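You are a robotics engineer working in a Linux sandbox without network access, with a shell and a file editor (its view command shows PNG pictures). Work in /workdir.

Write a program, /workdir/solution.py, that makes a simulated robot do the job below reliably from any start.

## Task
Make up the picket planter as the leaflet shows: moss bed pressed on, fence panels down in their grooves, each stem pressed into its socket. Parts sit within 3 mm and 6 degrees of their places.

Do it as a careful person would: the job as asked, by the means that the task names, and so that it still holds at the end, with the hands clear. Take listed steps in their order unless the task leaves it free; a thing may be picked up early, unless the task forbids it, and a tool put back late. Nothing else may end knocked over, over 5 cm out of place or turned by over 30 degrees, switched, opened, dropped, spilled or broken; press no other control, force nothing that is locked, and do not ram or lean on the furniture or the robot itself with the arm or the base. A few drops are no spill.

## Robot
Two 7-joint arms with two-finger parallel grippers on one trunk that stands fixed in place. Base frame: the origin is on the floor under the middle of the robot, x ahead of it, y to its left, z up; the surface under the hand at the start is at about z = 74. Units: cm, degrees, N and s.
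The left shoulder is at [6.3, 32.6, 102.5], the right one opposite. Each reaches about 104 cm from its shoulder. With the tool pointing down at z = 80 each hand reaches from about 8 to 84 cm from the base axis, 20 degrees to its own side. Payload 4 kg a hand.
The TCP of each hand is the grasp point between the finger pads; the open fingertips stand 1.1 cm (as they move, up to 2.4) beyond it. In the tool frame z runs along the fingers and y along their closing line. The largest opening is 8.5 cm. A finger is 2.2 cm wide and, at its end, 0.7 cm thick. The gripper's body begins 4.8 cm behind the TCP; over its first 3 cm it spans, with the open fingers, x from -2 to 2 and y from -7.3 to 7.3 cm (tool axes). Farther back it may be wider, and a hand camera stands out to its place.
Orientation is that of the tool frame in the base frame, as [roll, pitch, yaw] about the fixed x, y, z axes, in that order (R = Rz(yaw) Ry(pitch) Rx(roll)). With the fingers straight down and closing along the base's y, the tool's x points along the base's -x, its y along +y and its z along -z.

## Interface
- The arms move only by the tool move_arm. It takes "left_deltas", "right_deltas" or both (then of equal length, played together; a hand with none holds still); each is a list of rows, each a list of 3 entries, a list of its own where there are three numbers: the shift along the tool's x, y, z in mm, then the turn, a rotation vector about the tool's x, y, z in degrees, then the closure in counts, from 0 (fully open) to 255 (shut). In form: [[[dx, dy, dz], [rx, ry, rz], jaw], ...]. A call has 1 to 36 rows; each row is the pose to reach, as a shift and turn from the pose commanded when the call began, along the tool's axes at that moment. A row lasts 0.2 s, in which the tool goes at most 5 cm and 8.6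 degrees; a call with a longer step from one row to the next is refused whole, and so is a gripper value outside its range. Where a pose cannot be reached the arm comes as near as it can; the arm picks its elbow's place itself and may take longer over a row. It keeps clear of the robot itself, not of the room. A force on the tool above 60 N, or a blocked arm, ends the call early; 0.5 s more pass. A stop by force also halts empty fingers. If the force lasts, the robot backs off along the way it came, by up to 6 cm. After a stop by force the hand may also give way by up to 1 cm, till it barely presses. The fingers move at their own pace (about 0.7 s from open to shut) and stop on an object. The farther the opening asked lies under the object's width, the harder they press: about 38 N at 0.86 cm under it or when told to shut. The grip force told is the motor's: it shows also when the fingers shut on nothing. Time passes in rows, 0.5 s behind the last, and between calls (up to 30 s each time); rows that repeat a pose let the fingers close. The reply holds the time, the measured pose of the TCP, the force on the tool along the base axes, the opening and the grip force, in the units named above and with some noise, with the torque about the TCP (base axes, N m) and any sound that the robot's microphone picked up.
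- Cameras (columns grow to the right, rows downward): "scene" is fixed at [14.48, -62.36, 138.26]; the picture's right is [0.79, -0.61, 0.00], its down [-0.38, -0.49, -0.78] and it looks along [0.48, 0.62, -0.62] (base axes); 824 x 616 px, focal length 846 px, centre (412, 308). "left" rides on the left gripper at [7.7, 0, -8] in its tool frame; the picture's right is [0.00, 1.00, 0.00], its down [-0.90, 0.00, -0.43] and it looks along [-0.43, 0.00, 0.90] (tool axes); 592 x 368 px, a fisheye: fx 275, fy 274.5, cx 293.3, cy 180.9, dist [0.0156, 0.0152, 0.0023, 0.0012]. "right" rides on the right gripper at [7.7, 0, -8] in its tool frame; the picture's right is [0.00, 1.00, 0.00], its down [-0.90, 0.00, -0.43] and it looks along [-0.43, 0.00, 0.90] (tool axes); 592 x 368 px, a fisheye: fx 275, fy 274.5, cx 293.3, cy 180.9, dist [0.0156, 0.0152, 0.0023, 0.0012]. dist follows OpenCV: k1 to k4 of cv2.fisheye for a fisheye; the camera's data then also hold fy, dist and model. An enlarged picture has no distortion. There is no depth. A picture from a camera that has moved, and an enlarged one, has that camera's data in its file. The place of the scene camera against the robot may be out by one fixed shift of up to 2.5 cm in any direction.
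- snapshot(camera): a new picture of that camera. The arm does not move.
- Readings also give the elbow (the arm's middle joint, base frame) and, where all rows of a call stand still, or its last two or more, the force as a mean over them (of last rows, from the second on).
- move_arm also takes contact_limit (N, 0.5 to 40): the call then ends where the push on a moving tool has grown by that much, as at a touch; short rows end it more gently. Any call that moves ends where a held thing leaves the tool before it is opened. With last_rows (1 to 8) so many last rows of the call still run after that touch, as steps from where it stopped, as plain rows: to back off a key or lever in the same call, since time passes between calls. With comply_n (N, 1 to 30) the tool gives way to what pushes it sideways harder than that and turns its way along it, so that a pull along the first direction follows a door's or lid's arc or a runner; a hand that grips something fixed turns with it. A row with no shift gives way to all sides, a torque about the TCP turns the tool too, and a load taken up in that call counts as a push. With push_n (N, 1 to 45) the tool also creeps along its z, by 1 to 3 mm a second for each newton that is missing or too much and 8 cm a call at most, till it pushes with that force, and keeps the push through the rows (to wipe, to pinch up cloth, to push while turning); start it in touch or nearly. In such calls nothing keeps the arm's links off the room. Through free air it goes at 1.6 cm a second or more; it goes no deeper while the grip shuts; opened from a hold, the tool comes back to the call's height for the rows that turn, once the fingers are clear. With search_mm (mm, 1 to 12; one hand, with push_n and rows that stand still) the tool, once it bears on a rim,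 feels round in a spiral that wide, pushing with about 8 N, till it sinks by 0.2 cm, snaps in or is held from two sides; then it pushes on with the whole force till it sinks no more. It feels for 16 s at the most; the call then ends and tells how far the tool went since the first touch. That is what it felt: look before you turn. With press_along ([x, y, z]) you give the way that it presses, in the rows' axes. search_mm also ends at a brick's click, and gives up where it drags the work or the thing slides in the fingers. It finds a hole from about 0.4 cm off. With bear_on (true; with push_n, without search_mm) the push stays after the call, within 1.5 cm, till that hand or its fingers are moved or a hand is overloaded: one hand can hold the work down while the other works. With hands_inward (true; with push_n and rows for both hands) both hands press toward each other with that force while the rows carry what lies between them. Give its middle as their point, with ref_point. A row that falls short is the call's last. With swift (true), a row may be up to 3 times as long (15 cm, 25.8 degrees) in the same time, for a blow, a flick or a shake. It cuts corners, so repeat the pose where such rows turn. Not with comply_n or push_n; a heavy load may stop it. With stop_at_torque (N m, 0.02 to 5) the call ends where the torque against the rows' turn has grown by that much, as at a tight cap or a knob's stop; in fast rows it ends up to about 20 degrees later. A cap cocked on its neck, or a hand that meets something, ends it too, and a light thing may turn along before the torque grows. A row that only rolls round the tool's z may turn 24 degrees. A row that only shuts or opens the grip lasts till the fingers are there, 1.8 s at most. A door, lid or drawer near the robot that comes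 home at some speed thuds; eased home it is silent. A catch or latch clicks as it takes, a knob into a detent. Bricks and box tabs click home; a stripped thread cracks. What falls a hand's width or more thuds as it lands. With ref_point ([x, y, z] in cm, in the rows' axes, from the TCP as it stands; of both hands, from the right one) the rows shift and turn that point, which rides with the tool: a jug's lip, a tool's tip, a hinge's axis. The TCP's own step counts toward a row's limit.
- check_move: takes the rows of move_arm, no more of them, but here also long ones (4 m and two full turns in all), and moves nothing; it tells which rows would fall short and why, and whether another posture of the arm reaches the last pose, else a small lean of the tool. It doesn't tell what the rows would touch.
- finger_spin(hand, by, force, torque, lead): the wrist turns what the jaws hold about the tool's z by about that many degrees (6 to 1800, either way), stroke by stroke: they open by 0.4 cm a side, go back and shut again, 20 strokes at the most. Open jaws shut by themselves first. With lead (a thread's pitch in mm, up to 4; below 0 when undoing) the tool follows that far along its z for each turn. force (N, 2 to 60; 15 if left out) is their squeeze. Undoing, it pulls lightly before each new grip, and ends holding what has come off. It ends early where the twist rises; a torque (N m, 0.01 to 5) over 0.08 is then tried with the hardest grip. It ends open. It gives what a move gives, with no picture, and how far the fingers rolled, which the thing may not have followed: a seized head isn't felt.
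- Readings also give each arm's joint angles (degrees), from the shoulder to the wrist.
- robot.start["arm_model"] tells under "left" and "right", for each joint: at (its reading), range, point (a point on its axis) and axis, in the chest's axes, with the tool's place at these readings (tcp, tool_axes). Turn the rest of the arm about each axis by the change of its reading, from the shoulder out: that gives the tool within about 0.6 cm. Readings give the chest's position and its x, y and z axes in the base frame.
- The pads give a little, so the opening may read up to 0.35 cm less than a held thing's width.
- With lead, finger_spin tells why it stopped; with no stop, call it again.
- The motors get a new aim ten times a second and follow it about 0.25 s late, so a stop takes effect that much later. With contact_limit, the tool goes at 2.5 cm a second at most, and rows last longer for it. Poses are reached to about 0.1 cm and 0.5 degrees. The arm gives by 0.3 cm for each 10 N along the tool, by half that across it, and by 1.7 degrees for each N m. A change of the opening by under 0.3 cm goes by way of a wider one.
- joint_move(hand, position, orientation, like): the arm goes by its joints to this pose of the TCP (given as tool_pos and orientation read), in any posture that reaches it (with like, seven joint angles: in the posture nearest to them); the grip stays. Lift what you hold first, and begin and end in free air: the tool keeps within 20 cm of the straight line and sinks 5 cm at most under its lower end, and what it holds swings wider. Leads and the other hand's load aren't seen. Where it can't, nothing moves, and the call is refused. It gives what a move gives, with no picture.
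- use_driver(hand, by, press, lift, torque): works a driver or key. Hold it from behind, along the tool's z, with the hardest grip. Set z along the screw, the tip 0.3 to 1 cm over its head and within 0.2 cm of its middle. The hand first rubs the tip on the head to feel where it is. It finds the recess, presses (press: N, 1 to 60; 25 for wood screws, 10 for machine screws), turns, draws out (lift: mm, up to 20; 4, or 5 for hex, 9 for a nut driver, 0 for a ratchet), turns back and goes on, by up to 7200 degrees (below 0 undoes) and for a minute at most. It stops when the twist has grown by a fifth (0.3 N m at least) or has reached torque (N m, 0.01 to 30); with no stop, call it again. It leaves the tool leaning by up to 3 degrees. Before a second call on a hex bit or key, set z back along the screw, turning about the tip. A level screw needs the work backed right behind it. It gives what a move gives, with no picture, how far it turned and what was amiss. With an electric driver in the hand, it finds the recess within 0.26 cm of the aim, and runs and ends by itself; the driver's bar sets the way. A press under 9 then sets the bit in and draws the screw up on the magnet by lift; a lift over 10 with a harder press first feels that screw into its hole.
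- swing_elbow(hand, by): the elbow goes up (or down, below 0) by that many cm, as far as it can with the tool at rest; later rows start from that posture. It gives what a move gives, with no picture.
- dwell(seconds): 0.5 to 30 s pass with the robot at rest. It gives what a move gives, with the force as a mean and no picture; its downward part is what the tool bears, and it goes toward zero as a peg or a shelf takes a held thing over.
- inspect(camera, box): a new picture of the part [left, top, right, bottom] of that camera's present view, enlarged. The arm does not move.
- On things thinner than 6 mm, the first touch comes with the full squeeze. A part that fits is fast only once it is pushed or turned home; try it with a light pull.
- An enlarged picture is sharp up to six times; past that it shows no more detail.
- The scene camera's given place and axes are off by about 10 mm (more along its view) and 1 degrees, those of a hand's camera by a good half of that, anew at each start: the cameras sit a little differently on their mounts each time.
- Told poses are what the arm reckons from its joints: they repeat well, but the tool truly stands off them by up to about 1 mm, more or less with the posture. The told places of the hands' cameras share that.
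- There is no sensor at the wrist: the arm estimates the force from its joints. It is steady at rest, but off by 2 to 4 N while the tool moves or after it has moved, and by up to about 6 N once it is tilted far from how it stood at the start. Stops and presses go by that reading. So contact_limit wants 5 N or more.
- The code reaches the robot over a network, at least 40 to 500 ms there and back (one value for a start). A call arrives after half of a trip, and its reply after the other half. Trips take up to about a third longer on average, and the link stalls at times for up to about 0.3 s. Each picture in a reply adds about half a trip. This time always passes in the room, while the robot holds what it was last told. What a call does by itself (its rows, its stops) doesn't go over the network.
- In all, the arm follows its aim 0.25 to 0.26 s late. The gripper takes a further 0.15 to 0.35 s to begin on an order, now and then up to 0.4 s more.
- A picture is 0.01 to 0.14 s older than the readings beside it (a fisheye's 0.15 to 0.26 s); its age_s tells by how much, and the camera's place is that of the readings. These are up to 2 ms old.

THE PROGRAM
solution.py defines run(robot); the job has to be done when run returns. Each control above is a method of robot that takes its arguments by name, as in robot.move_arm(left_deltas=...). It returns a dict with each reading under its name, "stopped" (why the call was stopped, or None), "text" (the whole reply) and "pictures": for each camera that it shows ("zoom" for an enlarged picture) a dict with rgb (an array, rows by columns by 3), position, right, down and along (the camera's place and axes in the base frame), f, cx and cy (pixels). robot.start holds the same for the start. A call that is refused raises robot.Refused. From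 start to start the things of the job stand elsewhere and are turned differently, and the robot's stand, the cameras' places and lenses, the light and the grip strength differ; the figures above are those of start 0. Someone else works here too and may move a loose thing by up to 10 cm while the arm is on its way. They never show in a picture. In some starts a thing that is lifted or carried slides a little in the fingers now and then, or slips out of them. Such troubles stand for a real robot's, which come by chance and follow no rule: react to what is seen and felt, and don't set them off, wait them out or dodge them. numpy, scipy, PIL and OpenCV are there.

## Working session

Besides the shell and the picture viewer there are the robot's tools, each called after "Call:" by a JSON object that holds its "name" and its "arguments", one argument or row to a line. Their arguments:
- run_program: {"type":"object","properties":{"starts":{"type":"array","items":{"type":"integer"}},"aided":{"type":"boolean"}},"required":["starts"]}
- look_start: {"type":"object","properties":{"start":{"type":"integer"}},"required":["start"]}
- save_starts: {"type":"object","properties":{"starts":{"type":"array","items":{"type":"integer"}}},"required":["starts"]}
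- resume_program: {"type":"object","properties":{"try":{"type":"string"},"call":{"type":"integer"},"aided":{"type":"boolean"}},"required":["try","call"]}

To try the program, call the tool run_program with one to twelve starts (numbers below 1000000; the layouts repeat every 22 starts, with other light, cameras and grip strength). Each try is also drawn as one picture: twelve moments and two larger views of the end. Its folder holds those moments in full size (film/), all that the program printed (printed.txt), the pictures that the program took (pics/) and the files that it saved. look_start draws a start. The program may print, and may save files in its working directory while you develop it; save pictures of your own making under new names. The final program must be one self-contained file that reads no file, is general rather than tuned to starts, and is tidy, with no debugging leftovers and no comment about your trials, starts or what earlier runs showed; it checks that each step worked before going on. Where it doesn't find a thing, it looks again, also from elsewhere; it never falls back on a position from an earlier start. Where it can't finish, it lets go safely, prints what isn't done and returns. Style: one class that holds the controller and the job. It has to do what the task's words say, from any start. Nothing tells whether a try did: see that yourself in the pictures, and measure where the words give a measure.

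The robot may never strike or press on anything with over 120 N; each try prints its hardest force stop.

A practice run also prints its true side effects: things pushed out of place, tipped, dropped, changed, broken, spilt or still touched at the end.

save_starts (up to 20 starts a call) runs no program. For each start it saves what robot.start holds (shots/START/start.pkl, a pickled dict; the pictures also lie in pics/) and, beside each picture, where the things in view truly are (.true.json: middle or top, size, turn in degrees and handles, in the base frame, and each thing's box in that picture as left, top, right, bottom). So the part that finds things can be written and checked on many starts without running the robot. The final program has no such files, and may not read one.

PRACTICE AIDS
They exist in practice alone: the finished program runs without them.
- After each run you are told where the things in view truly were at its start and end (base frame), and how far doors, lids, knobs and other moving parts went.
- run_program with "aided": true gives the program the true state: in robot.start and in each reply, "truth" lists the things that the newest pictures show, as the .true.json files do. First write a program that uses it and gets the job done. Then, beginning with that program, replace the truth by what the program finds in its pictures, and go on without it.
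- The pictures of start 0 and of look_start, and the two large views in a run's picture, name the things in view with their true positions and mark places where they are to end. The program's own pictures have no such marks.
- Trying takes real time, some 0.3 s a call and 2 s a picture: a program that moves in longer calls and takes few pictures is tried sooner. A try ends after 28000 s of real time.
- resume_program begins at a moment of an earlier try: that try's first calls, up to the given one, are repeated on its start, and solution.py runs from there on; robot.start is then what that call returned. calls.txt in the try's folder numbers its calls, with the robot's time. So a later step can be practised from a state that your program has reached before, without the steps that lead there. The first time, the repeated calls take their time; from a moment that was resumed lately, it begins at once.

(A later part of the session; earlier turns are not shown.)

```bash
cd /workdir && cat src/head.py src/geo.py src/body.py src/pic.py
```

```text
"""Make up the picket planter: moss bed, fence panels, tulips and grass tufts.

The hand cameras are calibrated on the planter base and find the parts. One hand sets each part while
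the other watches, so the part is measured against the base before it goes in and after.
Units are cm and degrees; poses are 4 x 4 matrices.
"""
from functools import cache
from itertools import product
from types import SimpleNamespace

import cv2
import numpy as np
from numpy.linalg import inv, norm
from scipy import ndimage
from scipy.sparse.csgraph import dijkstra
from scipy.spatial import ConvexHull
from scipy.spatial.transform import Rotation

# ---------------------------------------------------------------- geometry

X, Y, Z = np.eye(3)


def unit(v):
    return v / (norm(v, axis=-1, keepdims=True) + 1e-12)


def turn_of(pose):
    """Rotation vector of a pose."""
    return Rotation.from_matrix(pose[..., :3, :3]).as_rotvec(degrees=True)


def sin(degrees):
    return np.sin(np.radians(degrees))


def cos(degrees):
    return np.cos(np.radians(degrees))


def frame(place=(0, 0, 0), axes=np.eye(3)):
    pose = np.eye(4)
    pose[:3, :3], pose[:3, 3] = axes, place
    return pose


def shift(x=0.0, y=0.0, z=0.0):
    return frame((x, y, z))


def turn(x=0.0, y=0.0, z=0.0):
    return frame(axes=cv2.Rodrigues(np.radians([x, y, z], dtype=float))[0])


def nudge(six):
    return shift(*six[:3]) @ turn(*six[3:])


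def nudge_about(point, six):
    return shift(*point) @ nudge(six) @ shift(*-point)


def towards(place, z, x):
    """Pose at a place with the given z axis and its x axis as near to x as can be."""
    z = unit(np.asarray(z, float))
    y = unit(np.cross(z, x))
    return frame(place, np.c_[np.cross(y, z), y, z])


def carry(pose, points):
    return np.asarray(points, float) @ pose[:3, :3].T + pose[:3, 3]


def apart(a, b):
    """Distance and angle between two poses."""
    return norm(a[:3, 3] - b[:3, 3]), norm(turn_of(inv(a) @ b))


def between(poses, step=4.0):
    """Poses along straight lines through the given ones, a row of move_arm apart, without the first."""
    path = []
    for a, b in zip(poses, poses[1:]):
        distance, angle = apart(a, b)
        count = int(max(distance / step, angle / 8)) + 1
        change = np.r_[(inv(a) @ b)[:3, 3], turn_of(inv(a) @ b)]
        path += [a @ nudge(change * k / count) for k in range(1, count + 1)]


def block(x, y, z):
    """A cuboid given by its spans, as the matrix that maps the cube from -1 to 1 onto it."""
    spans = np.array([x, y, z], float)
    return frame(spans.mean(1), np.diag(abs(spans[:, 1] - spans[:, 0]) / 2))


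def about(half):
    return -half, half


def corners(blocks):
    cube = np.array(list(product((-1, 1), (-1, 1), (-1, 1), (1,))))
    return (cube @ np.swapaxes(blocks, -1, -2))[..., :3].reshape(-1, 3)


def grown(blocks, margin):
    sizes = norm(blocks[:, :3, :3], axis=1)
    return blocks * np.c_[1 + margin / sizes, np.ones(len(blocks))][:, None]


def gaps(moving, fixed, enough=2.5):
    """For each set of moving blocks, how far it is at least from all fixed blocks, up to enough."""
    def separation(axes, a, b):
        reach = abs(axes @ a[..., :3, :3]).sum(-1) + abs(axes @ b[..., :3, :3]).sum(-1)
        return (abs(axes @ (a - b)[..., :3, 3:])[..., 0] - reach).max(-1)

    def sides(blocks):
        return unit(np.swapaxes(blocks[..., :3, :3], -1, -2))

    result = np.full(len(moving), enough)
    which, i, k = np.nonzero(separation(sides(fixed), moving[:, :, None], fixed) < enough)
    a, b = moving[which, i], fixed[k]
    across = unit(np.cross(sides(a)[:, :, None], sides(b)[:, None])).reshape(-1, 9, 3)
    np.minimum.at(result, which, separation(np.concatenate([sides(a), sides(b), across], 1), a, b))
    return result


def screened(points, eye, blocks):
    """Which points have one of the blocks between them and the eye."""
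    inverse = inv(blocks)[:, :3]
    start = inverse[..., :3] @ (points + 0.25 * unit(eye - points)).T + inverse[..., 3:]
    rate = (inverse @ np.r_[eye, 1])[..., None] - start + 1e-9
    a, b = (-1 - start) / rate, (1 - start) / rate
    return (np.minimum(a, b).max(1).clip(0) < np.maximum(a, b).min(1).clip(None, 1)).any(0)


def ring(radius, z, centre=(0, 0), sides=20):
    a = np.arange(sides) * 2 * np.pi / sides
    return np.c_[centre[0] + radius * np.cos(a), centre[1] + radius * np.sin(a), np.full(sides, z)]


def lathe(profile, centre=(0, 0), sides=20):
    return np.vstack([ring(radius, z, centre, sides) for radius, z in profile])


def slab(half_x, half_y, height, radius, bevel):
    """Corner points of a cuboid with rounded upright edges."""
    profile = [(radius - bevel, 0), (radius, bevel), (radius, height - bevel), (radius - bevel, height)]
    return np.vstack([lathe(profile, centre, 12) for centre in product(about(half_x - radius), about(half_y - radius))])


def shape(solids, step, marks=()):
    """Edge samples of a body made of convex solids and of outlines drawn on its faces."""
    edges, planes = [], []
    for owner, points in enumerate(solids):
        hull = ConvexHull(points)
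        normals = hull.equations[:, :3]
        planes.append(np.unique(hull.equations.round(5), axis=0))
        for i, k in product(range(len(normals)), range(3)):
            j = hull.neighbors[i, k]
            if j > i and normals[i] @ normals[j] < 0.9999:
                edges.append((*points[np.delete(hull.simplices[i], k)], normals[i], normals[j], owner))
    for outline, normal in marks:
        for a, b in zip(outline, np.roll(outline, 1, axis=0)):
            out = normal + 0.01 * unit(np.cross(normal, b - a))
            edges.append((a, b, out, out, -1))
    rows = []
    for a, b, n1, n2, owner in edges:
        count = max(1, round(norm(b - a) / step))
        rows += [(a + (b - a) * (k + 0.5) / count, unit(b - a), n1, n2, owner) for k in range(count)]
    columns = zip(("points", "tangent", "n1", "n2", "owner"), map(np.array, zip(*rows)))
    return SimpleNamespace(**dict(columns), planes=planes)


def outline_seen(body, eye):
    """Numbers of the body's edge samples that show from the eye."""
    sight = unit(eye - body.points)
    a, b = (body.n1 * sight).sum(1), (body.n2 * sight).sum(1)
    pick = np.flatnonzero((a * b < 0) | ((body.owner < 0) & (a > 0.2)))
    for owner, faces in enumerate(body.planes):
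        depth = body.points[pick] @ faces[:, :3].T + faces[:, 3] - 0.02
        rate = (eye - body.points[pick]) @ faces[:, :3].T + 1e-9
        enter = np.where(rate < 0, -depth / rate, 0).max(1).clip(0)
        leave = np.where(rate > 0, -depth / rate, 1).min(1).clip(None, 1)
        pick = pick[(enter >= leave) | np.isin(body.owner[pick], (owner, -1))]
    return pick


# ---------------------------------------------------------------- the robot

SIDE = {"left": 1, "right": -1}
OTHER = {"left": "right", "right": "left"}
UPPER_ARM, FOREARM, WRIST = 42.08, 31.44, 30.95
JOINT_LIMITS = np.array([175, 126, 175, 145, 175, 117, 175])
DOWN = turn(x=180)
SHUT, WIDE = 0.0, 8.5
CAMERA = towards((7.7, 0, -8), (-0.4311, 0, 0.9023), Y)
HOUSING = [block(about(3.75), about(3.75), (-13, -8.5)), block(about(4.7), about(4.7), (-36, -13)),
           block((5.6, 9.8), about(1.6), (-12.5, -8.0)), block((-6, -3.5), about(2), (-11.7, -7.8)),
           block((0, 8.5), about(4.5), (-19, -13))]


def fingertip(opening):
    """How far the fingers end beyond the TCP."""
    return np.sqrt(5.7 ** 2 - (opening / 2 - 0.5) ** 2) - 3.25


def gripper(opening):
    """Blocks of the hand in the tool's frame: the six of the fingers first."""
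    tip, half = fingertip(opening), opening / 2
    spans = [(1.1, (half, half + 0.7), (tip - 3.75, tip)), (1.1, (half + 0.7, half + 1.35), (tip - 3.75, tip - 0.4)),
             (1.6, (half, half + 2.4), (tip - 6.3, tip - 3.75))]
    fingers = [block(about(x), side * np.array(y), z) for x, y, z in spans for side in (-1, 1)]
    return np.array(fingers + [block(about(2), about(6.2 + 0.13 * opening), (-10, tip - 6.3))] + HOUSING)


def pad_marks(y, z):
    """The light side faces of the finger pads."""
    face = np.array([(1.1, y[0], z[0]), (1.1, y[1], z[0]), (1.1, y[1], z[1]), (1.1, y[0], z[1])])
    return shape([], 0.1, [(face, X), ((face * [1, -1, 1])[::-1], X)])


PADS = {SHUT: pad_marks((0.095, 0.568), (-1.365, 2.053)), WIDE: pad_marks((4.441, 4.95), (-2.668, 0.759))}


def wrist_of(poses):
    return poses[..., :3, 3] - WRIST * poses[..., :3, 2]


def postures(hand, shoulder, poses):
    """For each tool pose: joint angles with the elbow up, their margin to limits and dead points, and the elbow's place."""
    def bend(direction):
        about_z, about_y = np.arctan2(direction[..., 1], direction[..., 0]), np.arccos(direction[..., 2].clip(-1, 1))
        rotation = Rotation.from_euler("ZY", np.c_[about_z.ravel(), about_y.ravel()]).as_matrix()
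        return about_z, about_y, np.swapaxes(rotation.reshape(*about_z.shape, 3, 3), -1, -2)

    side, swivel = SIDE[hand], np.radians(np.arange(-10, 66, 15))[:, None]
    wrist = (wrist_of(poses) - shoulder)[:, None]
    span, ahead = norm(wrist, axis=-1, keepdims=True), unit(wrist)
    up = unit(Z - ahead * ahead[..., 2:])
    along = (UPPER_ARM ** 2 - FOREARM ** 2 + span ** 2) / (2 * span)
    out = np.cos(swivel) * up + np.sin(swivel) * side * np.cross(up, ahead)
    elbow = along * ahead + np.sqrt((UPPER_ARM ** 2 - along ** 2).clip(0)) * out
    q1, q2, upper = bend(unit(elbow))
    q3, q4, lower = bend((upper @ unit(wrist - elbow)[..., None])[..., 0])
    tool = lower @ upper @ poses[:, None, :3, :3]
    q5, q6, _ = bend(tool[..., 2])
    q7 = np.arctan2(-tool[..., 2, 1], tool[..., 2, 0])
    angles = np.degrees(np.stack([-side * q1, q2, side * q3, q4, side * q5, q6, side * q7], -1))
    margin = np.minimum(JOINT_LIMITS - abs(angles), 40).min(-1)
    lean = np.degrees(np.arccos(ahead[..., 2]) - np.arccos((along[..., 0] / UPPER_ARM).clip(-1, 1)))
    margin = np.minimum(np.min([margin, 1.5 * (angles[..., 3] - 12), 2 * angles[..., 5]], 0), 2 * lean)
    margin = np.where(span[..., 0] < UPPER_ARM + FOREARM, margin, -20)
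    best = np.arange(len(poses)), (margin - 9 * abs(swivel[:, 0] - 0.6)).argmax(1)
    return angles[best], margin[best], shoulder + elbow[best]


def limb(a, b):
    return towards(a, b - a, (1, 0.01, 0)) @ block(about(5), about(5), (-3, norm(b - a) + 3))


def pinch(tip, tilt, width, opening, cost, heading=0, firm=True):
    """A grip: the tool's pose in the part's frame, with the fingers' ends at tip and leaning about their closing line."""
    tool = turn(z=heading) @ shift(*tip) @ turn(y=tilt) @ DOWN @ shift(z=-fingertip(width))
    return SimpleNamespace(tool=tool, width=width, opening=opening, cost=cost, firm=firm)


# ---------------------------------------------------------------- pictures

def pixels(view, points):
    """Pixel places of points given in the camera's frame."""
    x, y, z = np.moveaxis(points, -1, 0)
    if view.dist is None:
        scale = 1 / np.maximum(z, 1e-3)
    else:
        radius = np.hypot(x, y) + 1e-9
        angle = np.arctan2(radius, z).clip(0, 1.6)
        scale = angle * np.polyval(np.r_[view.dist[::-1], 1], angle ** 2) / radius
    return np.stack([view.f * x * scale + view.cx, view.fy * y * scale + view.cy], -1)


def sample(image, uv, border=cv2.BORDER_REPLICATE):
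    uv = uv.astype(np.float32)
    return cv2.remap(image, uv[..., 0], uv[..., 1], cv2.INTER_LINEAR, borderMode=border)


def as_view(picture, **more):
    return SimpleNamespace(rgb=picture["rgb"].astype(np.float32), f=picture["f"], fy=picture.get("fy", picture["f"]),
                           cx=picture["cx"], cy=picture["cy"], dist=picture.get("dist"), **more)


def match_edges(view, body, pose, reach, cue, covers):
    """Pair a body's visible edges with edges in the picture, up to reach (cm) away.

    pose is the body's in the camera's frame, and so are the blocks that may cover it. cue turns colours
    into a value that is high on the body; without it any change of colour counts.
    """
    pick = outline_seen(body, inv(pose)[:3, 3])
    pick = pick[~screened(carry(pose, body.points[pick]), np.zeros(3), covers)]
    points = body.points[pick]
    uv = pixels(view, carry(pose, points))
    along = pixels(view, carry(pose, points + 0.01 * body.tangent[pick])) - uv
    outward = pixels(view, carry(pose, points + 0.01 * (body.n1 + body.n2)[pick])) - uv
    per_cm = view.f / norm(carry(pose, points), axis=1)
    keep = ((uv > 4) & (uv < np.array(view.rgb.shape[1::-1]) - 5)).all(1) & (norm(along, axis=1) > 0.003 * per_cm)
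    if keep.sum() < 6:
        return None
    along = unit(along[keep])
    normal = along[:, ::-1] * [1, -1]
    normal *= np.where((normal * outward[keep]).sum(1) < 0, -1, 1)[:, None]
    uv, span = uv[keep], max(3.0, reach * np.median(per_cm[keep]))
    offsets = np.arange(-int(2 * span) - 4, int(2 * span) + 5) / 2
    grid = uv[:, None] + offsets[:, None] * normal[:, None]
    profile = np.mean([sample(view.rgb, grid + k * along[:, None]) for k in (-1.5, -0.5, 0.5, 1.5)], 0)
    if cue:
        slope = -ndimage.gaussian_filter1d(cue(profile), 2, axis=1, order=1)
    else:
        slope = norm(ndimage.gaussian_filter1d(profile, 2, axis=1, order=1), axis=2)
    peaks = (slope[:, 1:-1] >= slope[:, :-2]) & (slope[:, 1:-1] > slope[:, 2:]) & (abs(offsets[1:-1]) <= span)
    score = np.where(peaks, slope[:, 1:-1] * np.exp(-(offsets[1:-1] / span) ** 2), 0)
    best, rows = score.argmax(1) + 1, np.arange(len(uv))
    low, top, high = (slope[rows, best + k] for k in (-1, 0, 1))
    found = offsets[best] + 0.25 * (low - high) / np.minimum(low - 2 * top + high, -1e-6)
    weight = np.where(score.max(1) > 0, np.clip(top / 3 - 0.25, 0, 1), 0)
    return SimpleNamespace(points=points[keep], normal=normal, weight=weight, span=span, per_cm=np.median(per_cm[keep]),
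                           target=(normal * uv).sum(1) + np.where(weight > 0, found, 0))


def misfit(view, pairs, pose):
    return (pixels(view, carry(pose, pairs.points)) * pairs.normal).sum(1) - pairs.target


def fit(sights, start, spread, reaches):
    """Adjust parameters till the bodies' edges lie on those in the pictures.

    A sight is (view, body, place, cue, covers); place(parameters) is the body's pose in the camera's
    frame. spread is how far each parameter may be from start. Gives the parameters and, for each
    sight, the share of its edges that agree (nan where none can be seen).
    """
    start, spread = np.asarray(start, float), np.asarray(spread, float)
    now, shares = start.copy(), np.full(len(sights), np.nan)
    for reach in reaches:
        used = [(k, view, place, match_edges(view, body, place(now), reach, cue, covers))
                for k, (view, body, place, cue, covers) in enumerate(sights)]
        used = [entry for entry in used if entry[3]]
        if not used:
            break

        def errors(values):
            return np.concatenate([misfit(view, pairs, place(values)) for _, view, place, pairs in used])

        error = errors(now)
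        slopes = np.array([(errors(now + 1e-3 * row) - error) / 1e-3 for row in np.diag(spread)]).T
        trust = np.concatenate([pairs.weight for *_, pairs in used])
        width = np.concatenate([np.full(len(pairs.weight), pairs.span) for *_, pairs in used])
        step = np.zeros(len(now))
        for narrow in (1, 0.5, 0.5, 0.25, 0.25, 0.15, 0.15, 0.15):
            weight = trust / (1 + ((error + slopes @ step) / np.maximum(narrow * width, 0.7)) ** 2) ** 2
            normal = slopes.T @ (weight[:, None] * slopes) + 4 * np.eye(len(now))
            step = np.linalg.solve(normal, -slopes.T @ (weight * error) - 4 * (now - start) / spread)
        now = now + step * spread
        shares[:] = np.nan
        for k, view, place, pairs in used:
            near = abs(misfit(view, pairs, place(now))) < max(1.2, 0.05 * pairs.per_cm)
            shares[k] = np.mean(near & (pairs.weight > 0.3))
    return now, shares
```

```bash
cd /workdir && cat src/parts.py src/find.py src/dbg.py
```

```text
# ---------------------------------------------------------------- the kit

BASE, BED, LONG, SHORT = "planter base", "moss bed", "long panel", "short panel"
YELLOW, RED, TUFT = "yellow tulip", "red tulip", "grass tuft"
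TABLE, BOARD = 74.0, 1.2
PLATE, POST_X, POST_Y, POST_TOP = 1.6, 3.6, 15.2, 6.6
BED_HEIGHT, PANEL_HEIGHT, PIN, COLLAR = 3.4, 6.0, 1.4, 0.63
SOCKETS = 4.7 * (np.arange(6) - 2.5)
LEAFLET_LEAN = 27
HALF_TURNS = np.array([turn(), turn(z=180)])
ANY_TURN = np.array([turn(z=angle) for angle in range(0, 360, 15)])
FLAT_PLAY, ROUND_PLAY = (0.5, 0.05, 0.5, 0.1, 6, 0.5), (0.5, 0.1, 0.5, 2, 6, 2)


def greyness(rgb):
    return 300 * rgb[..., 2] / (rgb[..., 0] + rgb[..., 2] + 10)


def greenness(rgb):
    return 150 * (rgb[..., 1] - np.maximum(rgb[..., 0], rgb[..., 2])) / (rgb.mean(-1) + 20)


def filling(solids, step):
    """Points that fill convex solids."""
    points = []
    for solid in solids:
        low, size = solid.min(0), np.ptp(solid, axis=0)
        grid = np.array(list(product(*[(np.arange(n) + 0.5) / n for n in np.ceil(size / step)]))) * size + low
        faces = ConvexHull(solid).equations
        points.append(grid[(grid @ faces[:, :3].T + faces[:, 3] < 0).all(1)])
    return np.vstack(points)


def base_model():
    blocks, solids = [block(about(4.6), about(16.2), (0, PLATE))], [slab(4.6, 16.2, PLATE, 0.2, 0.1)]
    for x, y in product(about(POST_X), (-POST_Y, 0, POST_Y)):
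        span = (y - (0.85 if y >= 0 else 0.42), y + (0.85 if y <= 0 else 0.42))
        blocks.append(block((x - 0.42, x + 0.42), (y - 0.42, y + 0.42), (PLATE, 7.55)))
        solids.append(corners(block((x - 0.42, x + 0.42), span, (PLATE, POST_TOP))))
        solids.append(lathe([(0.26, 6.9), (0.36, 7.25), (0.32, 7.55)], (x, y), 10))
        if y:
            solids.append(corners(block((x - np.sign(x) * 0.85, x), (y - 0.42, y + 0.42), (PLATE, POST_TOP))))
    solids += [lathe([(0.5, PLATE), (0.5, 2.6), (0.3, 3.0)], (0, y), 12) for y in about(9.4)]
    return SimpleNamespace(body=shape(solids, 0.4), rough=shape(solids[:1], 0.4), cue=greyness, blocks=np.array(blocks),
                           paint={"pale": filling([corners(block(about(4.6), about(16.2), (1.2, PLATE)))], 0.4)},
                           rests=[turn()], turns=HALF_TURNS)


def bed_model():
    solid = slab(2.5, 13.8, BED_HEIGHT, 0.5, 0.05)
    body = shape([solid], 0.3, [(ring(0.65, BED_HEIGHT, (0, y)), Z) for y in SOCKETS])
    grips = [pinch((x, 0, 1 + 1.1 * abs(sin(tilt))), tilt, 5, 6.4, abs(tilt) / 3 + 3 * abs(x) - 10, 90)
             for x in (-6, -3.6, 3.6, 6) for tilt in (-25, 0, 25)]
    return SimpleNamespace(body=body, rough=shape([solid], 0.3), cue=greenness, paint={"green": filling([solid], 0.4)},
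                           blocks=block(about(2.5), about(13.8), (0, BED_HEIGHT))[None], rests=[turn()], turns=HALF_TURNS,
                           grips=grips, play=FLAT_PLAY, hover=6.8, entry=1.8, snaps=True)


def panel_model(length, pickets):
    half, pitch = length / 2, 1.2 + (length - 1 - 1.2 * pickets) / (pickets + 1)
    outlines = [[(x - 0.6, 0), (x + 0.6, 0), (x - 0.6, 5.2), (x + 0.6, 5.2), (x, PANEL_HEIGHT)]
                for x in pitch * (np.arange(pickets) - (pickets - 1) / 2)]
    stile = [(0.5, 0), (0.1, 0), (0, 0.15), (0, 5), (0.5, 5)]
    outlines += [[(side * (half - inward), z) for inward, z in stile] for side in (-1, 1)]
    solids = [np.array([(x, y, z) for x, z in outline for y in about(0.15)]) for outline in outlines]
    solids += [corners(block(about(half - 0.4), about(0.1), (z, z + 0.8))) for z in (0.8, 3.4)]
    body = shape(solids, 0.25)
    grips = [pinch((0, 0, 3.7 + 1.1 * abs(sin(tilt))), tilt, 0.32, 1.8, abs(tilt) / 2) for tilt in (-30, -15, 0, 15, 30)]
    return SimpleNamespace(body=body, rough=body, cue=greyness, paint={"pale": filling(solids, 0.3)},
                           blocks=block(about(half), about(0.15), (0, PANEL_HEIGHT))[None], rests=[turn()], turns=HALF_TURNS,
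                           grips=grips, play=FLAT_PLAY, hover=6.9, entry=5.3, snaps=False)


def stem_model(length, colour=None):
    """A tulip of the given colour, or a grass tuft."""
    pin = lathe([(0.22, 0), (0.335, 0.13), (0.335, PIN)])
    if colour:
        head = lathe([(0.5, -3.3), (1.04, -2.9), (1.29, -2.3), (1.3, -1.6), (1.18, -0.8), (0.83, -0.15)]) + length * Z
        green = [pin, lathe([(COLLAR, PIN), (COLLAR, 2.7), (0.45, 3.0)]), lathe([(0.27, 3), (0.27, length - 3.3)])]
        body, paint = shape([*green, head], 0.12), {"green": filling(green[1:], 0.25), colour: filling([head], 0.25)}
        upper = [block(about(1.1), about(1.1), (3.3, 8)), block(about(1.3), about(1.3), (length - 3.3, length))]
        rests = [shift(z=0.2), shift(-length / 2, 0, 0.55) @ turn(y=86) @ turn(z=180)]
        grips = [pinch((-1.1 * sin(tilt), 0, length - 1.9 - 1.1 * cos(tilt)), tilt, 2.52, 4.2, abs(tilt) / 3)
                 for tilt in (-30, -15, 0, 15, 30, 45, 60, 90)]
    else:
        green = [pin, lathe([(COLLAR, PIN), (COLLAR, 3.0), (0.44, 3.33)]), lathe([(0.45, 3.33), (0.68, 5.2)]),
                 lathe([(0.68, 5.2), (1.3, 8.2)])]
        body, paint = shape(green, 0.1), {"green": filling(green, 0.2)}
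        upper = [block(about(1), about(1), (3.3, 6)), block(about(1.5), about(1.5), (6, length))]
        rests = [shift(-5, 0, 0.48) @ turn(y=82) @ turn(z=180)]
        grips = [pinch((np.sign(tilt) * (1.1 * cos(tilt) - depth), 0, 1.52 + 1.1 * abs(sin(tilt))), tilt, 1.27, 3.0,
                       abs(abs(tilt) - 43) / 4 + 30 * (0.8 - depth))
                 for tilt in (-90, -55, 35, 45, 55, 70, 90, 115) for depth in (0.75, 0.45)]
        grips += [pinch((1.1 * abs(cos(tilt)) - depth, 0, z), tilt, width, width + 1.2,
                        abs(tilt - 90) / 6 + cost - 12 * depth, firm=False)
                  for z, width, cost in ((-0.3, 0.67, 45), (2.3, 1.27, 25), (4.4, 2.0, 33), (7.8, 2.6, 35))
                  for depth in (0.3, 0.45 * width) for tilt in (50, 70, 90, 110, 130)]
    blocks = np.array([block(about(0.33), about(0.33), (0, PIN)), block(about(COLLAR), about(COLLAR), (PIN, 3.3)), *upper])
    return SimpleNamespace(body=body, rough=body, cue=None if colour else greenness, paint=paint, blocks=blocks,
                           rests=rests, turns=ANY_TURN, grips=grips, play=ROUND_PLAY, hover=3.0, entry=1.7, snaps=True)


KIT = {BASE: base_model(), BED: bed_model(), LONG: panel_model(14.3, 8), SHORT: panel_model(6.3, 3),
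       YELLOW: stem_model(13.8, "yellow"), RED: stem_model(12.6, "red"), TUFT: stem_model(9.9)}
SEATS = {BED: [shift(z=PLATE)],
         LONG: [shift(x, y, PLATE) @ turn(z=90) for x in (POST_X, -POST_X) for y in about(POST_Y / 2)],
         SHORT: [shift(0, y, PLATE) for y in about(POST_Y)],
         **{kind: [shift(0, y, PLATE + BED_HEIGHT - PIN) for y in about(SOCKETS[socket])]
            for kind, socket in ((YELLOW, 3), (TUFT, 4), (RED, 5))}}
BOARD_TOP = block(about(16), about(44), (-BOARD, 0))



def new_thing(kind, pose):
    """A thing on the table. seat is set once it sits in the planter, in_hand and grip while it is held."""
    return SimpleNamespace(kind=kind, model=KIT[kind], pose=pose, seat=None, in_hand=None, grip=None)


def middle_of(thing):
    points = corners(thing.model.blocks)
    return carry(thing.pose, (points.min(0) + points.max(0)) / 2)


def misplacement(pose, goal, model):
    """How far the foot of a part is from where it belongs."""
    foot = corners(model.blocks[0])[::2] * (1, 1, 0) * (model.turns is not ANY_TURN)
    return norm(carry(pose, foot) - carry(goal, foot), axis=1).max()


def best_of(ways, count=1):
    return sorted((way for way in ways if way.merit > -np.inf), key=lambda way: -way.merit)[:count]



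def ranking(merits, count=6):
    """Numbers of the best of those that are possible."""
    order = np.argsort(-merits)[:count]
    return order[merits[order] > -np.inf]
# ---------------------------------------------------------------- searching

def tint_of(rgb):
    """The colour cast of a picture, from its palest parts."""
    pixels = rgb[rgb.max(-1) < 250]
    palest = pixels[pixels.min(1) >= np.percentile(pixels.min(1), 85)]
    return np.median(palest / palest.mean(1, keepdims=True), 0)


def colour_map(view, colour):
    """How much each pixel has of one of the kit's colours, from 0 to 1."""
    r, g, b = np.moveaxis(view.rgb / view.tint, -1, 0)
    top = np.maximum(r, g) + 8
    value, low, high = {"green": ((g - np.maximum(r, b)) / top, 0.03, 0.15),
                        "red": ((r - 2 * g + b) / top, 0.22, 0.42),
                        "yellow": (np.minimum(2 * g - r - b, 4 * (r - g) + 0.7 * top) / top, 0.2, 0.36),
                        "wood": (np.minimum(r - b, 4 * (r - g)) / top, 0.12, 0.3),
                        "dark": (1 - top / np.median(top), 0.4, 0.7),
                        "pale": ((np.minimum(g, b) + 4) / top, 0.62, 0.82)}[colour]
    return ((value - low) / (high - low)).clip(0, 1).astype(np.float32)


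def uncovered(view, blocks=()):
    """Mask of the pixels that show neither the hand, nor one of the blocks, nor the lens's dark corners."""
    rows, columns = np.indices(view.rgb.shape[:2])
    mask = (np.hypot(rows - view.cy, columns - view.cx) < 1.08 * view.f) | (view.dist is None)
    mask = mask.astype(np.float32)
    for solid in inv(view.camera) @ np.array([*view.fingers, *blocks]):
        points = corners(solid)
        points = ((points[:, None] + points) / 2).reshape(-1, 3)
        points = points[unit(points)[:, 2] > 0.2]
        if len(points) > 2:
            cv2.fillConvexPoly(mask, cv2.convexHull(pixels(view, points).round().astype(np.int32)), 0)
    return cv2.erode(mask, np.ones((3, 3)))


def plan_layers(views, centre, half_size, cell, hidden=()):
    """A function that gives, for a colour and a height, a ground plan of how the views agree on that colour."""
    counts = (np.array(half_size) / cell).astype(int)
    grid = np.stack(np.meshgrid(*[np.arange(-n, n + 1) for n in counts], [0], indexing="ij"), -1)[:, :, 0] * cell
    grid = grid + (centre[0], centre[1], 0)
    masks = [uncovered(view, hidden) for view in views]

    @cache
    def maps(colour):
        return [np.dstack([colour_map(view, colour) * mask, mask]) for view, mask in zip(views, masks)]

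    @cache
    def layer(colour, height, widest=0):
        if widest:
            return cv2.morphologyEx(layer(colour, height), cv2.MORPH_TOPHAT, np.ones((int(widest / cell) | 1,) * 2))
        votes = sum(sample(image, pixels(view, carry(inv(view.camera), grid + height * Z)), cv2.BORDER_CONSTANT)
                    for view, image in zip(views, maps(colour)))
        return votes[..., 0] / (votes[..., 1] + 0.08 * len(views))

    return SimpleNamespace(layer=layer, grid=grid, cell=cell)


def scan(plans, paint, poses, allowed=1):
    """Slide a thing's coloured points, in each of the poses, over the ground plans: the best score and the pose there."""
    best = 0.0, None
    for pose in poses:
        score = 0
        for colour, points in paint.items():
            points = carry(pose, points)
            widest = round(min(cv2.minAreaRect(points[:, :2].astype(np.float32))[1]) + 3)
            levels = np.round(points[:, 2] / 0.8)
            cells = np.round(points[:, :2] / plans.cell).astype(int)
            rim = int(np.ceil(0.5 / plans.cell))
            half = abs(cells).max(0) + 3 * rim
            for level in np.unique(levels):
                inside = np.zeros(2 * half + 1, np.float32)
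                inside[tuple((cells[levels == level] + half).T)] = 1
                inside = cv2.morphologyEx(inside, cv2.MORPH_CLOSE, np.ones((rim | 1, rim | 1)))
                near, far = (cv2.dilate(inside, np.ones((2 * size + 1,) * 2)) for size in (rim // 2, 3 * rim))
                kernel = (inside / inside.sum() - (far - near) / (far - near).sum()) * np.mean(levels == level)
                layer = plans.layer(colour, 0.8 * level, widest)
                score = score + cv2.filter2D(layer, -1, kernel) / len(paint)
        spot = np.unravel_index((score * allowed).argmax(), score.shape)
        if score[spot] > best[0]:
            best = score[spot], shift(*plans.grid[spot]) @ pose
    return best


def find_leaflet(views, base):
    """The pose of the leaflet's foot: the leaning plane on which the views agree about its drawings."""
    def ink(view, blur):
        grey = np.log(view.rgb.mean(-1) + 20)
        detail = cv2.GaussianBlur(grey, (0, 0), 2 * blur) - cv2.GaussianBlur(grey, (0, 0), 5 * blur)
        coloured = cv2.morphologyEx(1 - colour_map(view, "pale"), cv2.MORPH_OPEN, np.ones((11, 11)))
        return np.tanh(8 * detail) * cv2.erode(uncovered(view) * (coloured < 0.5), np.ones((15, 15)))

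    def votes(foot):
        page = carry(foot @ turn(y=LEAFLET_LEAN), np.dstack([0 * up, across, up]))
        seen = [sample(image, pixels(view, carry(inv(view.camera), page)), cv2.BORDER_CONSTANT)
                for view, image in zip(views, inks)]
        return np.sum(seen, 0) ** 2 - np.sum(np.square(seen), 0)

    best = base @ shift(30, 0, -BOARD)
    for blur, slide, swing in ((1.2, 10, 24), (0.7, 1, 3)):
        inks = [ink(view, blur) for view in views]
        across, up = np.meshgrid(np.arange(-36, 36, 0.6 * blur), np.arange(0.5, 24, 0.6 * blur))
        steps = product(np.linspace(-slide, slide, 21 if slide > 1 else 7), np.linspace(-swing, swing, 17 if slide > 1 else 7))
        best = max((best @ shift(x) @ turn(z=angle) for x, angle in steps), key=lambda foot: votes(foot).sum())
    along = np.convolve(votes(best).sum(0), abs(across[0]) < 19, "same")
    return best @ shift(y=across[0, along > 0.97 * along.max()].mean())




import pickle,time,traceback,os
np.set_printoptions(precision=2,suppress=True,linewidth=200)
LOG=open('log.txt','w')
def log(*a): print(*a,file=LOG); LOG.flush()
_fit=fit
LAST={}
def fit(sights,start,spread,reaches):
    r=_fit(sights,start,spread,reaches); LAST['r']=r; return r
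_scan=scan
def scan(plans,paint,poses,*a):
    r=_scan(plans,paint,poses,*a); log('   scan',list(paint),round(float(r[0]),2),None if r[1] is None else r[1][:3,3]); return r
class Spy:
    def __init__(s,r): s.r=r; s.start=r.start; s.Refused=r.Refused; s.truth={}; s.n=0; s.take(r.start)
    def take(s,rep):
        t=rep.get('truth')
        if t: s.new=(t['things'] if isinstance(t,dict) else t)
    def __getattr__(s,name):
        def call(**k):
            rep=getattr(s.r,name)(**k); s.n+=1; s.take(rep)
            ex=[l for l in rep['text'].split('\n') if not l.startswith(('left_','right_','chest','time_s','truth')) and 'joints allow' not in l]
            if name in('move_arm','joint_move') and (rep['stopped'] or ex): log(f'   #{s.n}',name,rep['stopped'],[e[:200] for e in ex])
            return rep
        return call
def strip(t): return None if t is None else {k:v for k,v in vars(t).items() if k!='model'}
class Dbg(PlanterJob):
    def __init__(s,robot):
        super().__init__(robot); s.nv=0; os.makedirs('views',exist_ok=True)
    def true(s,thing):
        T=[t for t in getattr(s.robot,'new',[]) if thing.kind.split()[0] in t['name'] and thing.kind.split()[1] in t['name']]
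        if not T: return ''
        c=middle_of(thing); t=min(T,key=lambda t:norm(t['centre']-c))
        return f"true d={np.array(t['centre'])-c} yaw {t['yaw']} tilt {t['tilt']}"
    def say(s,thing):
        p=thing.pose; ax=p[:3,2] if p[2,2]<.7 else p[:3,0]
        return f"{thing.kind} {middle_of(thing)} yaw {np.degrees(np.arctan2(ax[1],ax[0])):.1f} tilt {np.degrees(np.arccos(min(1,p[2,2]))):.1f} {s.true(thing)}"
    def look(s,hand,points=None):
        v=super().look(hand,points); s.nv+=1; v.n=s.nv
        d=dict(vars(v)); d['rgb']=cv2.imencode('.jpg',v.rgb.astype(np.uint8),[1,97,cv2.IMWRITE_JPEG_SAMPLING_FACTOR,cv2.IMWRITE_JPEG_SAMPLING_FACTOR_444])[1]
        d['state']=dict(things=[strip(t) for t in s.things],readings={k:x for k,x in s.readings.items() if k not in('pictures','truth','arm_model')},base=strip(s.base),board=s.board,ground=s.ground,fixtures=s.fixtures,mount=s.mount,shoulder=s.shoulder,truth=getattr(s.robot,'new',None),call=s.robot.n)
        pickle.dump(d,open(f'views/{s.nv:03d}.pkl','wb')); return v
    def calibrate(s,hand):
        r=super().calibrate(hand); log('calibrate',hand,r,*LAST['r'],'v',s.nv); return r
    def fit_thing(s,thing,views,guesses,spread):
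        t=time.process_time(); r=super().fit_thing(thing,views,guesses,spread); old=thing.pose; thing.pose=r[0]
        log('  fit',[v.n for v in views],views[0].hand[0],r[1],'moved',np.round(apart(old,r[0]),2),s.say(thing),f'{time.process_time()-t:.1f}s'); thing.pose=old; return r
    def find_parts(s,views):
        t=time.process_time(); super().find_parts(views); log('parts',[v.n for v in views],f'{time.process_time()-t:.1f}s')
        for t in s.things: log('    ',s.say(t))
    def pick(s,thing,w):
        g=thing.pose@w.take@w.grip.tool
        log('  pick',w.hand,'merit',round(w.merit,1),'w',w.grip.width,'cost',round(w.grip.cost,1),'z',g[:3,2],'x',g[:3,0],'call',s.robot.n); super().pick(thing,w); log('  got',s.width(w.hand))
    def set_fingers(s,hand,opening):
        super().set_fingers(hand,opening)
        if opening==SHUT and s.board is not None: log('   shut',s.width(hand),s.readings[hand+'_contact_force'])
    def lay_down(s,hand): th=s.held[hand]; super().lay_down(hand); log('  laid',s.say(th),'call',s.robot.n)
    def press(s,hand,goal,force): super().press(hand,goal,force); log('  pressed',hand,(inv(s.base.pose)@goal)[:3,3],'z',s.tool(hand)[:3,2],s.heard)
    def move(s,hand,*stops,**k):
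        r=super().move(hand,*stops,**k); e=apart(stops[-1],s.tool(hand))
        if not r or k.get('step',1)<.6: log(f'   #{s.robot.n} move',hand[0],r,k,'left',(stops[-1]-s.tool(hand))[:3,3],round(e[1],1),'F',s.readings[hand+'_contact_force'],'w',s.width(hand),'' if r or 'contact_limit' in k else (s.readings[hand+'_joint angles'],postures(hand,s.shoulder[hand],stops[-1][None])[:2]))
        return r
    def measure(s,hand,seat,leeway):
        th=s.held[hand]; t=time.process_time()
        try: g=super().measure(hand,seat,leeway)
        finally: p,sh=LAST['r']; log('  meas',[s.nv-1,s.nv],sh,'grip',p[:6],'base',p[6:9],'w',p[12:15],f'{time.process_time()-t:.1f}s')
        log('       off',(th.pose-g)[:3,3],turn_of(th.pose@inv(g)),s.true(th)); return g
    def add(s,kind):
        log(f'== {kind} call {s.robot.n} t={s.readings["time_s"]} cpu {time.process_time():.0f}')
        try: super().add(kind)
        except Exception as e: log('!! ',repr(e),'call',s.robot.n,'view',s.nv); raise
def run(robot):
    j=Dbg(Spy(robot))
    try: j.run()
    finally: log('end calls',j.robot.n,'views',j.nv,'t',j.readings['time_s'],'cpu',time.process_time())
```

```bash
cd /workdir && sed -n 1,300p src/job.py
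```

```text
# ---------------------------------------------------------------- the job

BACK = 7.0
LIFT = 3.5
CLEAR = 1.5
TRIES = 3
SURVEY = [(-2, 12, 15), (-4, 12, 40), (-4, 36, 40), (-2, 36, 15), (-2, 24, 22)]
SIGHT_LINES = np.array([(cos(up) * cos(way), cos(up) * sin(way), sin(up))
                        for up in (30, 43, 56, 69) for way in range(0, 360, 15)])
FRAMINGS = np.array([turn(z=roll) @ turn(y=aside) @ turn(x=-14) @ inv(CAMERA)
                     for roll in range(0, 360, 45) for aside in (-28, 0, 28)])


class PlanterJob:
    """Controls both arms and does the job. A step that does not work out raises RuntimeError and is tried anew."""

    def __init__(self, robot):
        self.robot, self.readings = robot, robot.start
        chest = frame(robot.start["chest position"], np.array(robot.start["chest axes"]).T)
        self.shoulder = {hand: carry(chest, (6, 33 * side, 0)) for hand, side in SIDE.items()}
        self.fisheye = {hand: as_view(robot.start["pictures"][hand]) for hand in SIDE}
        self.mount = dict.fromkeys(SIDE, CAMERA)
        self.tint = dict.fromkeys(SIDE)
        self.opening = dict.fromkeys(SIDE, WIDE)
        self.held = dict.fromkeys(SIDE)
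        self.heard = ""
        self.base = self.board = None
        self.ground = [block((15, 130), about(100), (0, TABLE + 29))]
        self.fixtures = []
        self.things = []

    # ------------------------------------------------------------ what is where

    def tool(self, hand):
        axes = Rotation.from_euler("xyz", self.readings[hand + "_orientation"], degrees=True).as_matrix()
        return frame(self.readings[hand + "_tool_pos"], axes)

    def width(self, hand):
        return self.readings[hand + "_gripper_width"]

    def load(self, hand):
        """Blocks of the hand and of what it holds, in the tool's frame."""
        thing = self.held[hand]
        return np.array([*gripper(self.width(hand)), *(thing.in_hand @ thing.model.blocks if thing else ())])

    def arm(self, hand, parked=False):
        """Blocks of a whole arm, as it stands or as it would when parked."""
        tool, elbow = self.tool(hand), np.array(self.readings[hand + "_elbow"])
        if parked:
            tool = self.parking(hand)
            elbow = postures(hand, self.shoulder[hand], tool[None])[2][0]
        return np.array([*tool @ self.load(hand), limb(elbow, wrist_of(tool)), limb(self.shoulder[hand], elbow)])

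    def standing(self, but=None):
        """Blocks of the things that are not in a hand."""
        return [solid for thing in self.things if thing is not but and thing.in_hand is None
                for solid in thing.pose @ thing.model.blocks]

    def obstacles(self, hand, but=None, other_parked=False):
        return np.array([*self.ground, *self.fixtures, *self.standing(but), *grown(self.arm(OTHER[hand], other_parked), 1.5)])

    def placed(self, kind=None):
        return [thing for thing in self.things if thing.seat is not None and kind in (None, thing.kind)]

    def open_seats(self, kind):
        return [seat for seat in SEATS[kind] if all(apart(seat, thing.seat)[0] > 1 for thing in self.placed(kind))]

    # ------------------------------------------------------------ moving

    def take_readings(self, reply):
        self.readings = reply
        self.heard += " ".join(line for line in reply["text"].splitlines() if line.startswith("heard"))
        for hand, thing in self.held.items():
            if thing:
                thing.pose = self.tool(hand) @ thing.in_hand
                if self.width(hand) < min(0.45 * thing.width, 0.3):
                    self.held[hand], thing.in_hand = None, None
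                    raise RuntimeError(f"the {thing.kind} slipped out of the fingers")

    def command(self, hand, steps, **options):
        jaw = 255 if self.opening[hand] == SHUT else int(np.clip((8.55 - self.opening[hand]) / 0.0335, 0, 255))
        rows = [[(10 * step[:3, 3]).tolist(), turn_of(step).tolist(), jaw] for step in steps]
        self.take_readings(self.robot.move_arm(**{hand + "_deltas": rows}, **options))

    def move(self, hand, *stops, step=4.0, **options):
        """Go in straight lines through the poses and come to rest. False where the arm was stopped or fell short."""
        while len(stops):
            path = between([self.tool(hand), *stops], step)
            path, stops = path[:21], path[21:]
            self.command(hand, inv(self.tool(hand)) @ [*path, *[path[-1]] * 3], **options)
            distance, angle = apart(path[-1], self.tool(hand))
            if self.readings["stopped"] or distance > 1.5 or angle > 5:
                return False
        return True

    def set_fingers(self, hand, opening):
        self.opening[hand] = opening
        self.command(hand, [np.eye(4)] * 4)

    def swing(self, hand, goal):
        """Go by the joints into the elbow-up posture that the ways are planned for."""
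        like = postures(hand, self.shoulder[hand], goal[None])[0][0]
        orientation = Rotation.from_matrix(goal[:3, :3]).as_euler("xyz", degrees=True)
        self.take_readings(self.robot.joint_move(hand=hand, position=goal[:3, 3].tolist(),
                                                 orientation=orientation.tolist(), like=like.tolist()))
        self.command(hand, [np.eye(4)] * 2)

    def room_for(self, hand, poses, load, obstacles):
        """For each tool pose: the joint angles, their margin to the limits and the gap round the load and forearm."""
        angles, margin, elbows = postures(hand, self.shoulder[hand], poses)
        forearms = np.array(list(map(limb, elbows, wrist_of(poses))))
        return angles, margin, gaps(np.concatenate([poses[:, None] @ load, forearms[:, None]], 1), obstacles)

    def way_to(self, hand, goal):
        """The stops of the shortest free way to a tool pose, or None. Only straight up from its ends it may be narrow."""
        load, obstacles, ends = self.load(hand), self.obstacles(hand), [self.tool(hand), goal]
        stops = [shift(z=rise) @ end for rise in (0, 2, 5, 12, 22) for end in ends] + [end @ shift(z=-8) for end in ends]
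        lifts = len(stops)
        stops += [shift(*12 * unit((self.shoulder[hand] - end[:3, 3])[:2]), rise) @ end for rise in (4, 14) for end in ends]
        stops += [towards(end[:3, 3] + rise * Z, -Z, end[:3, 0] - 0.1 * end[:3, 2]) for rise in (10, 20) for end in ends]
        stops += [shift(48, SIDE[hand] * y, 108) @ turn(z=yaw) @ DOWN for y in (0, 35) for yaw in (-120, -60, 0, 60, 120)]
        _, margins, room = self.room_for(hand, np.array(stops), load, obstacles)

        @cache
        def passable(a, b):
            angles, margin, gap = self.room_for(hand, np.array([stops[a], *between([stops[a], stops[b]], 2)]), load, obstacles)
            straight = a < 2 and b < lifts and b % 2 == a
            return (gap.min() > (min(CLEAR, 0.6 * room[a], room[a]) - 0.05 if straight else CLEAR)
                    and margin.min() > min(4, margins[0] - 2) and abs(np.diff(angles, axis=0)).max() < 200)

        cost = np.array([[6 + np.dot(apart(a, b), (1, 0.2)) for a in stops] for b in stops])
        cost[:, 2:][:, (room[2:] < CLEAR) | (margins[2:] < 4)] = np.inf
        while True:
            previous, chain = dijkstra(cost, indices=0, return_predecessors=True)[1], [1]
            if previous[1] < 0:
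                return None
            while chain[0]:
                chain.insert(0, previous[chain[0]])
            barred = next((edge for edge in zip(chain, chain[1:]) if not passable(*sorted(edge))), None)
            if not barred:
                return [stops[k] for k in chain[1:]]
            cost[barred] = np.inf

    def route(self, hand, *goals, ask_room=True):
        """Go to the first of the tool poses to which there is a free way and give its number.

        The other arm makes room if need be.
        """
        for number, goal in enumerate(goals):
            stops = self.way_to(hand, goal)
            if stops:
                if not self.move(hand, *stops):
                    raise RuntimeError(f"the {hand} hand did not get through")
                return number
        if not ask_room or self.held[OTHER[hand]]:
            raise RuntimeError(f"the {hand} hand has no free way")
        self.route(OTHER[hand], self.parking(OTHER[hand]), ask_room=False)
        return self.route(hand, *goals, ask_room=False)

    def parking(self, hand):
        return shift(50, (self.base.pose[1, 3] if self.base else 0) + 42 * SIDE[hand], 110) @ DOWN

    def park(self, hand):
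        if apart(self.tool(hand), self.parking(hand))[0] > 2:
            self.route(hand, self.parking(hand))

    # ------------------------------------------------------------ looking

    def look(self, hand, points=None):
        """A picture from the hand's camera, enlarged round the points if there are any."""
        tool = self.tool(hand)
        if points is None:
            picture = self.robot.snapshot(camera=hand)["pictures"][hand]
            self.tint[hand] = tint_of(picture["rgb"].astype(float))
        else:
            size = np.array(self.fisheye[hand].rgb.shape[1::-1])
            uv = pixels(self.fisheye[hand], carry(inv(tool @ self.mount[hand]), points)).clip(0, size)
            middle, half = (uv.min(0) + uv.max(0)) / 2, np.maximum(np.ptp(uv, axis=0) / 2 + 12, 45)
            window = np.r_[(middle - half).clip(0, size - 40), (middle + half).clip(40, size)]
            picture = self.robot.inspect(camera=hand, box=[int(v) for v in window])["pictures"]["zoom"]
        lens = inv(tool @ CAMERA) @ towards(picture["position"], picture["along"], picture["right"])
        return as_view(picture, hand=hand, lens=lens, camera=tool @ self.mount[hand] @ lens, tint=self.tint[hand],
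                       fingers=tool @ gripper(self.width(hand))[:7])

    def aim_camera(self, hand, points, sides, but=None, keep_out=()):
        """Bring the camera to where it sees the points freely, from near one of the given sides."""
        middle, distance = points.mean(0), max(22, 1.2 * norm(np.ptp(points, axis=0)))
        obstacles = np.array([*self.obstacles(hand, but), *keep_out])
        poses, merit = [], []
        for line, farther in product(SIGHT_LINES, (0, 7)):
            eye = middle + (distance + farther) * line
            worth = 40 * (np.array(sides) @ line).max() - 40 * screened(points, eye, obstacles).mean() - farther / 2
            poses += list(towards(eye, -line, Z) @ FRAMINGS)
            merit += [worth] * len(FRAMINGS)
        poses = np.array(poses)
        margin, wrists = postures(hand, self.shoulder[hand], poses)[1], wrist_of(poses)
        merit = (merit + np.minimum(margin, 25) / 2 - norm(wrists - wrist_of(self.parking(hand)), axis=1) / 4
                 - norm(turn_of(inv(self.tool(hand)) @ poses), axis=1) / 20)
        order = np.array([k for k in np.argsort(-merit) if margin[k] > 10][:400], int)
        order = order[self.room_for(hand, poses[order], self.load(hand), np.array([*self.obstacles(hand), *keep_out]))[2] > 2]
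        unlike = np.sort(np.unique(np.round(wrists[order] / 12), axis=0, return_index=True)[1])
        self.route(hand, *poses[order[unlike[:10]]])

    def covers(self, view, thing):
        """The blocks that may hide the thing in a view, in the camera's frame."""
        hands = [solid for hand in SIDE for solid in self.tool(hand) @ gripper(self.width(hand)) if hand != view.hand]
        others = [solid for other in self.things if other is not thing for solid in other.pose @ other.model.blocks]
        return inv(view.camera) @ np.array([*view.fingers, *hands, *others])

    def calibrate(self, hand):
        """Find how the camera sits on the hand from where it sees the finger pads."""
        sights = []
        for opening in (SHUT, WIDE):
            self.set_fingers(hand, opening)
            self.set_fingers(hand, opening)
            view = self.look(hand, carry(self.tool(hand), PADS[opening].points))
            sights.append((view, PADS[opening], lambda p, lens=view.lens: inv(CAMERA @ nudge(p) @ lens), None, np.zeros((0, 4, 4))))
        for start in sorted(product(np.linspace(-1, 1, 6), np.linspace(-0.8, 0.8, 5), (-1, 0, 1)), key=norm):
            found, _ = fit(sights, [*start, 0, 0, 0], [0.3, 0.3, 0.5, 0.1, 0.1, 0.1], (0.4, 0.3, 0.2))
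            found, shares = fit(sights, found, [0.3] * 6, (0.2, 0.1, 0.06))
            if shares.mean() > 0.92:
                self.mount[hand] = CAMERA @ nudge(found)
                return True
        return False

    def fit_thing(self, thing, views, guesses, spread):
        """Fit the thing's pose to the views, from each of the guesses: the best pose and how well it agrees."""
        model, middle = thing.model, middle_of(thing)
        covers = [self.covers(view, thing) for view in views]
        results = []
        for pose in guesses:
            for body, cue, reaches in ((model.rough, model.cue, (1.2, 0.7, 0.4, 0.25)), (model.body, None, (0.25, 0.15, 0.08))):
                sights = [(view, body, lambda p, view=view: inv(view.camera) @ nudge_about(middle, p) @ pose, cue, cover)
                          for view, cover in zip(views, covers)]
                found, shares = fit(sights, np.zeros(6), spread, reaches)
                pose = nudge_about(middle, found) @ pose
            results.append((pose, np.nan_to_num(shares)))
        return max(results, key=lambda result: result[1].sum())

    def locate(self, thing):
        """Look at a thing from two sides and find its pose."""
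        middle, points = middle_of(thing), corners(thing.pose @ thing.model.blocks)
        hand = min(SIDE, key=lambda hand: norm(self.shoulder[hand] - middle))
        across = np.r_[np.linalg.eigh(np.cov(points[:, :2].T))[1][:, 0], 0]
        along = np.cross(Z, across)
        self.park(OTHER[hand])
        views = []
        for side in sorted((across, -across), key=lambda side: side @ (middle - self.tool(hand)[:3, 3])):
            self.aim_camera(hand, points, [cos(55) * side + sin(55) * Z], thing)
            views.append(self.look(hand, corners(grown(thing.pose @ thing.model.blocks, 1.5))))
        guesses = [shift(*slide * along) @ thing.pose for slide in (0, -1.4, 1.4)]
        if thing.pose[2, 2] < 0.7:
            guesses = [nudge_about(middle, (0, 0, 0, 0, 0, yaw)) @ pose for pose in guesses for yaw in (0, -14, 14, 166, 180, 194)]
        level = thing.pose[2, 2] > 0.999
        pose, shares = self.fit_thing(thing, views, guesses, [1, 1, 0.5, *[0.002 if level else 4] * 2, 6])
        if shares.min() < 0.3:
            raise RuntimeError(f"the {thing.kind} is not where it was seen")
        thing.pose = pose

    def find_base(self):
        stances = [shift(z=TABLE + BOARD) @ turn(z=yaw) for yaw in range(-90, 90, 5)]
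        for x, y in ((42, 20), (32, 26), (52, 23)):
            views = []
            for hand, side in SIDE.items():
                self.swing(hand, shift(x, side * y, 112) @ turn(y=-28) @ DOWN)
                views.append(self.look(hand))
            score, pose = scan(plan_layers(views, (52, 0), (40, 45), 0.6), KIT[BASE].paint, stances)
            if score > 0.3:
                self.base = new_thing(BASE, pose)
                return
        raise RuntimeError("the planter base was not found")

    def survey(self, offset=(0, 0)):
        """Wide pictures from all over the work."""
        views, over = [], shift(*self.base.pose[:2, 3] + offset, TABLE + 36)
        for hand, side in SIDE.items():
            self.set_fingers(hand, WIDE)
            for x, y, tilt in SURVEY:
                self.swing(hand, shift(x, side * y) @ over @ turn(y=-tilt) @ DOWN)
                views.append(self.look(hand))
            self.swing(hand, self.parking(hand))
        return views

    def find_room(self, views):
        """Find the base, the board and the leaflet; the arms stay over the table."""
        centre, level = self.base.pose[:2, 3], shift(z=TABLE + BOARD)
        plans = plan_layers(views, centre, (40, 70), 0.5)
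        self.base.pose = scan(plans, KIT[BASE].paint, [level @ turn(z=yaw) for yaw in range(-90, 90, 2)])[1]
        self.things = [self.base]
        wood = {"wood": filling([corners(block(about(16), about(44), (-0.1, 0)))], 0.4)}
        self.board = scan(plans, wood, [shift(*-self.base.pose[:2, 3]) @ self.base.pose])[1]
        self.ground = [block((0, 150), about(150), (0, TABLE)), self.board @ BOARD_TOP]
        self.fixtures = [find_leaflet(views, self.base.pose) @ turn(y=LEAFLET_LEAN) @ block((-0.5, 5), about(25), (0, 31))]
        self.fixtures += [shift(*self.board[:2, 3]) @ block(about(80), (70 * side, 90 * side), (0, 200)) for side in (-1, 1)]

    def find_parts(self, views):
        """Find the loose parts, the surest of each kind first; what is found hides nothing else."""
        self.things = [self.base, *self.placed()]
        for kind in (BED, RED, YELLOW, TUFT, LONG, SHORT):
            model = KIT[kind]
```

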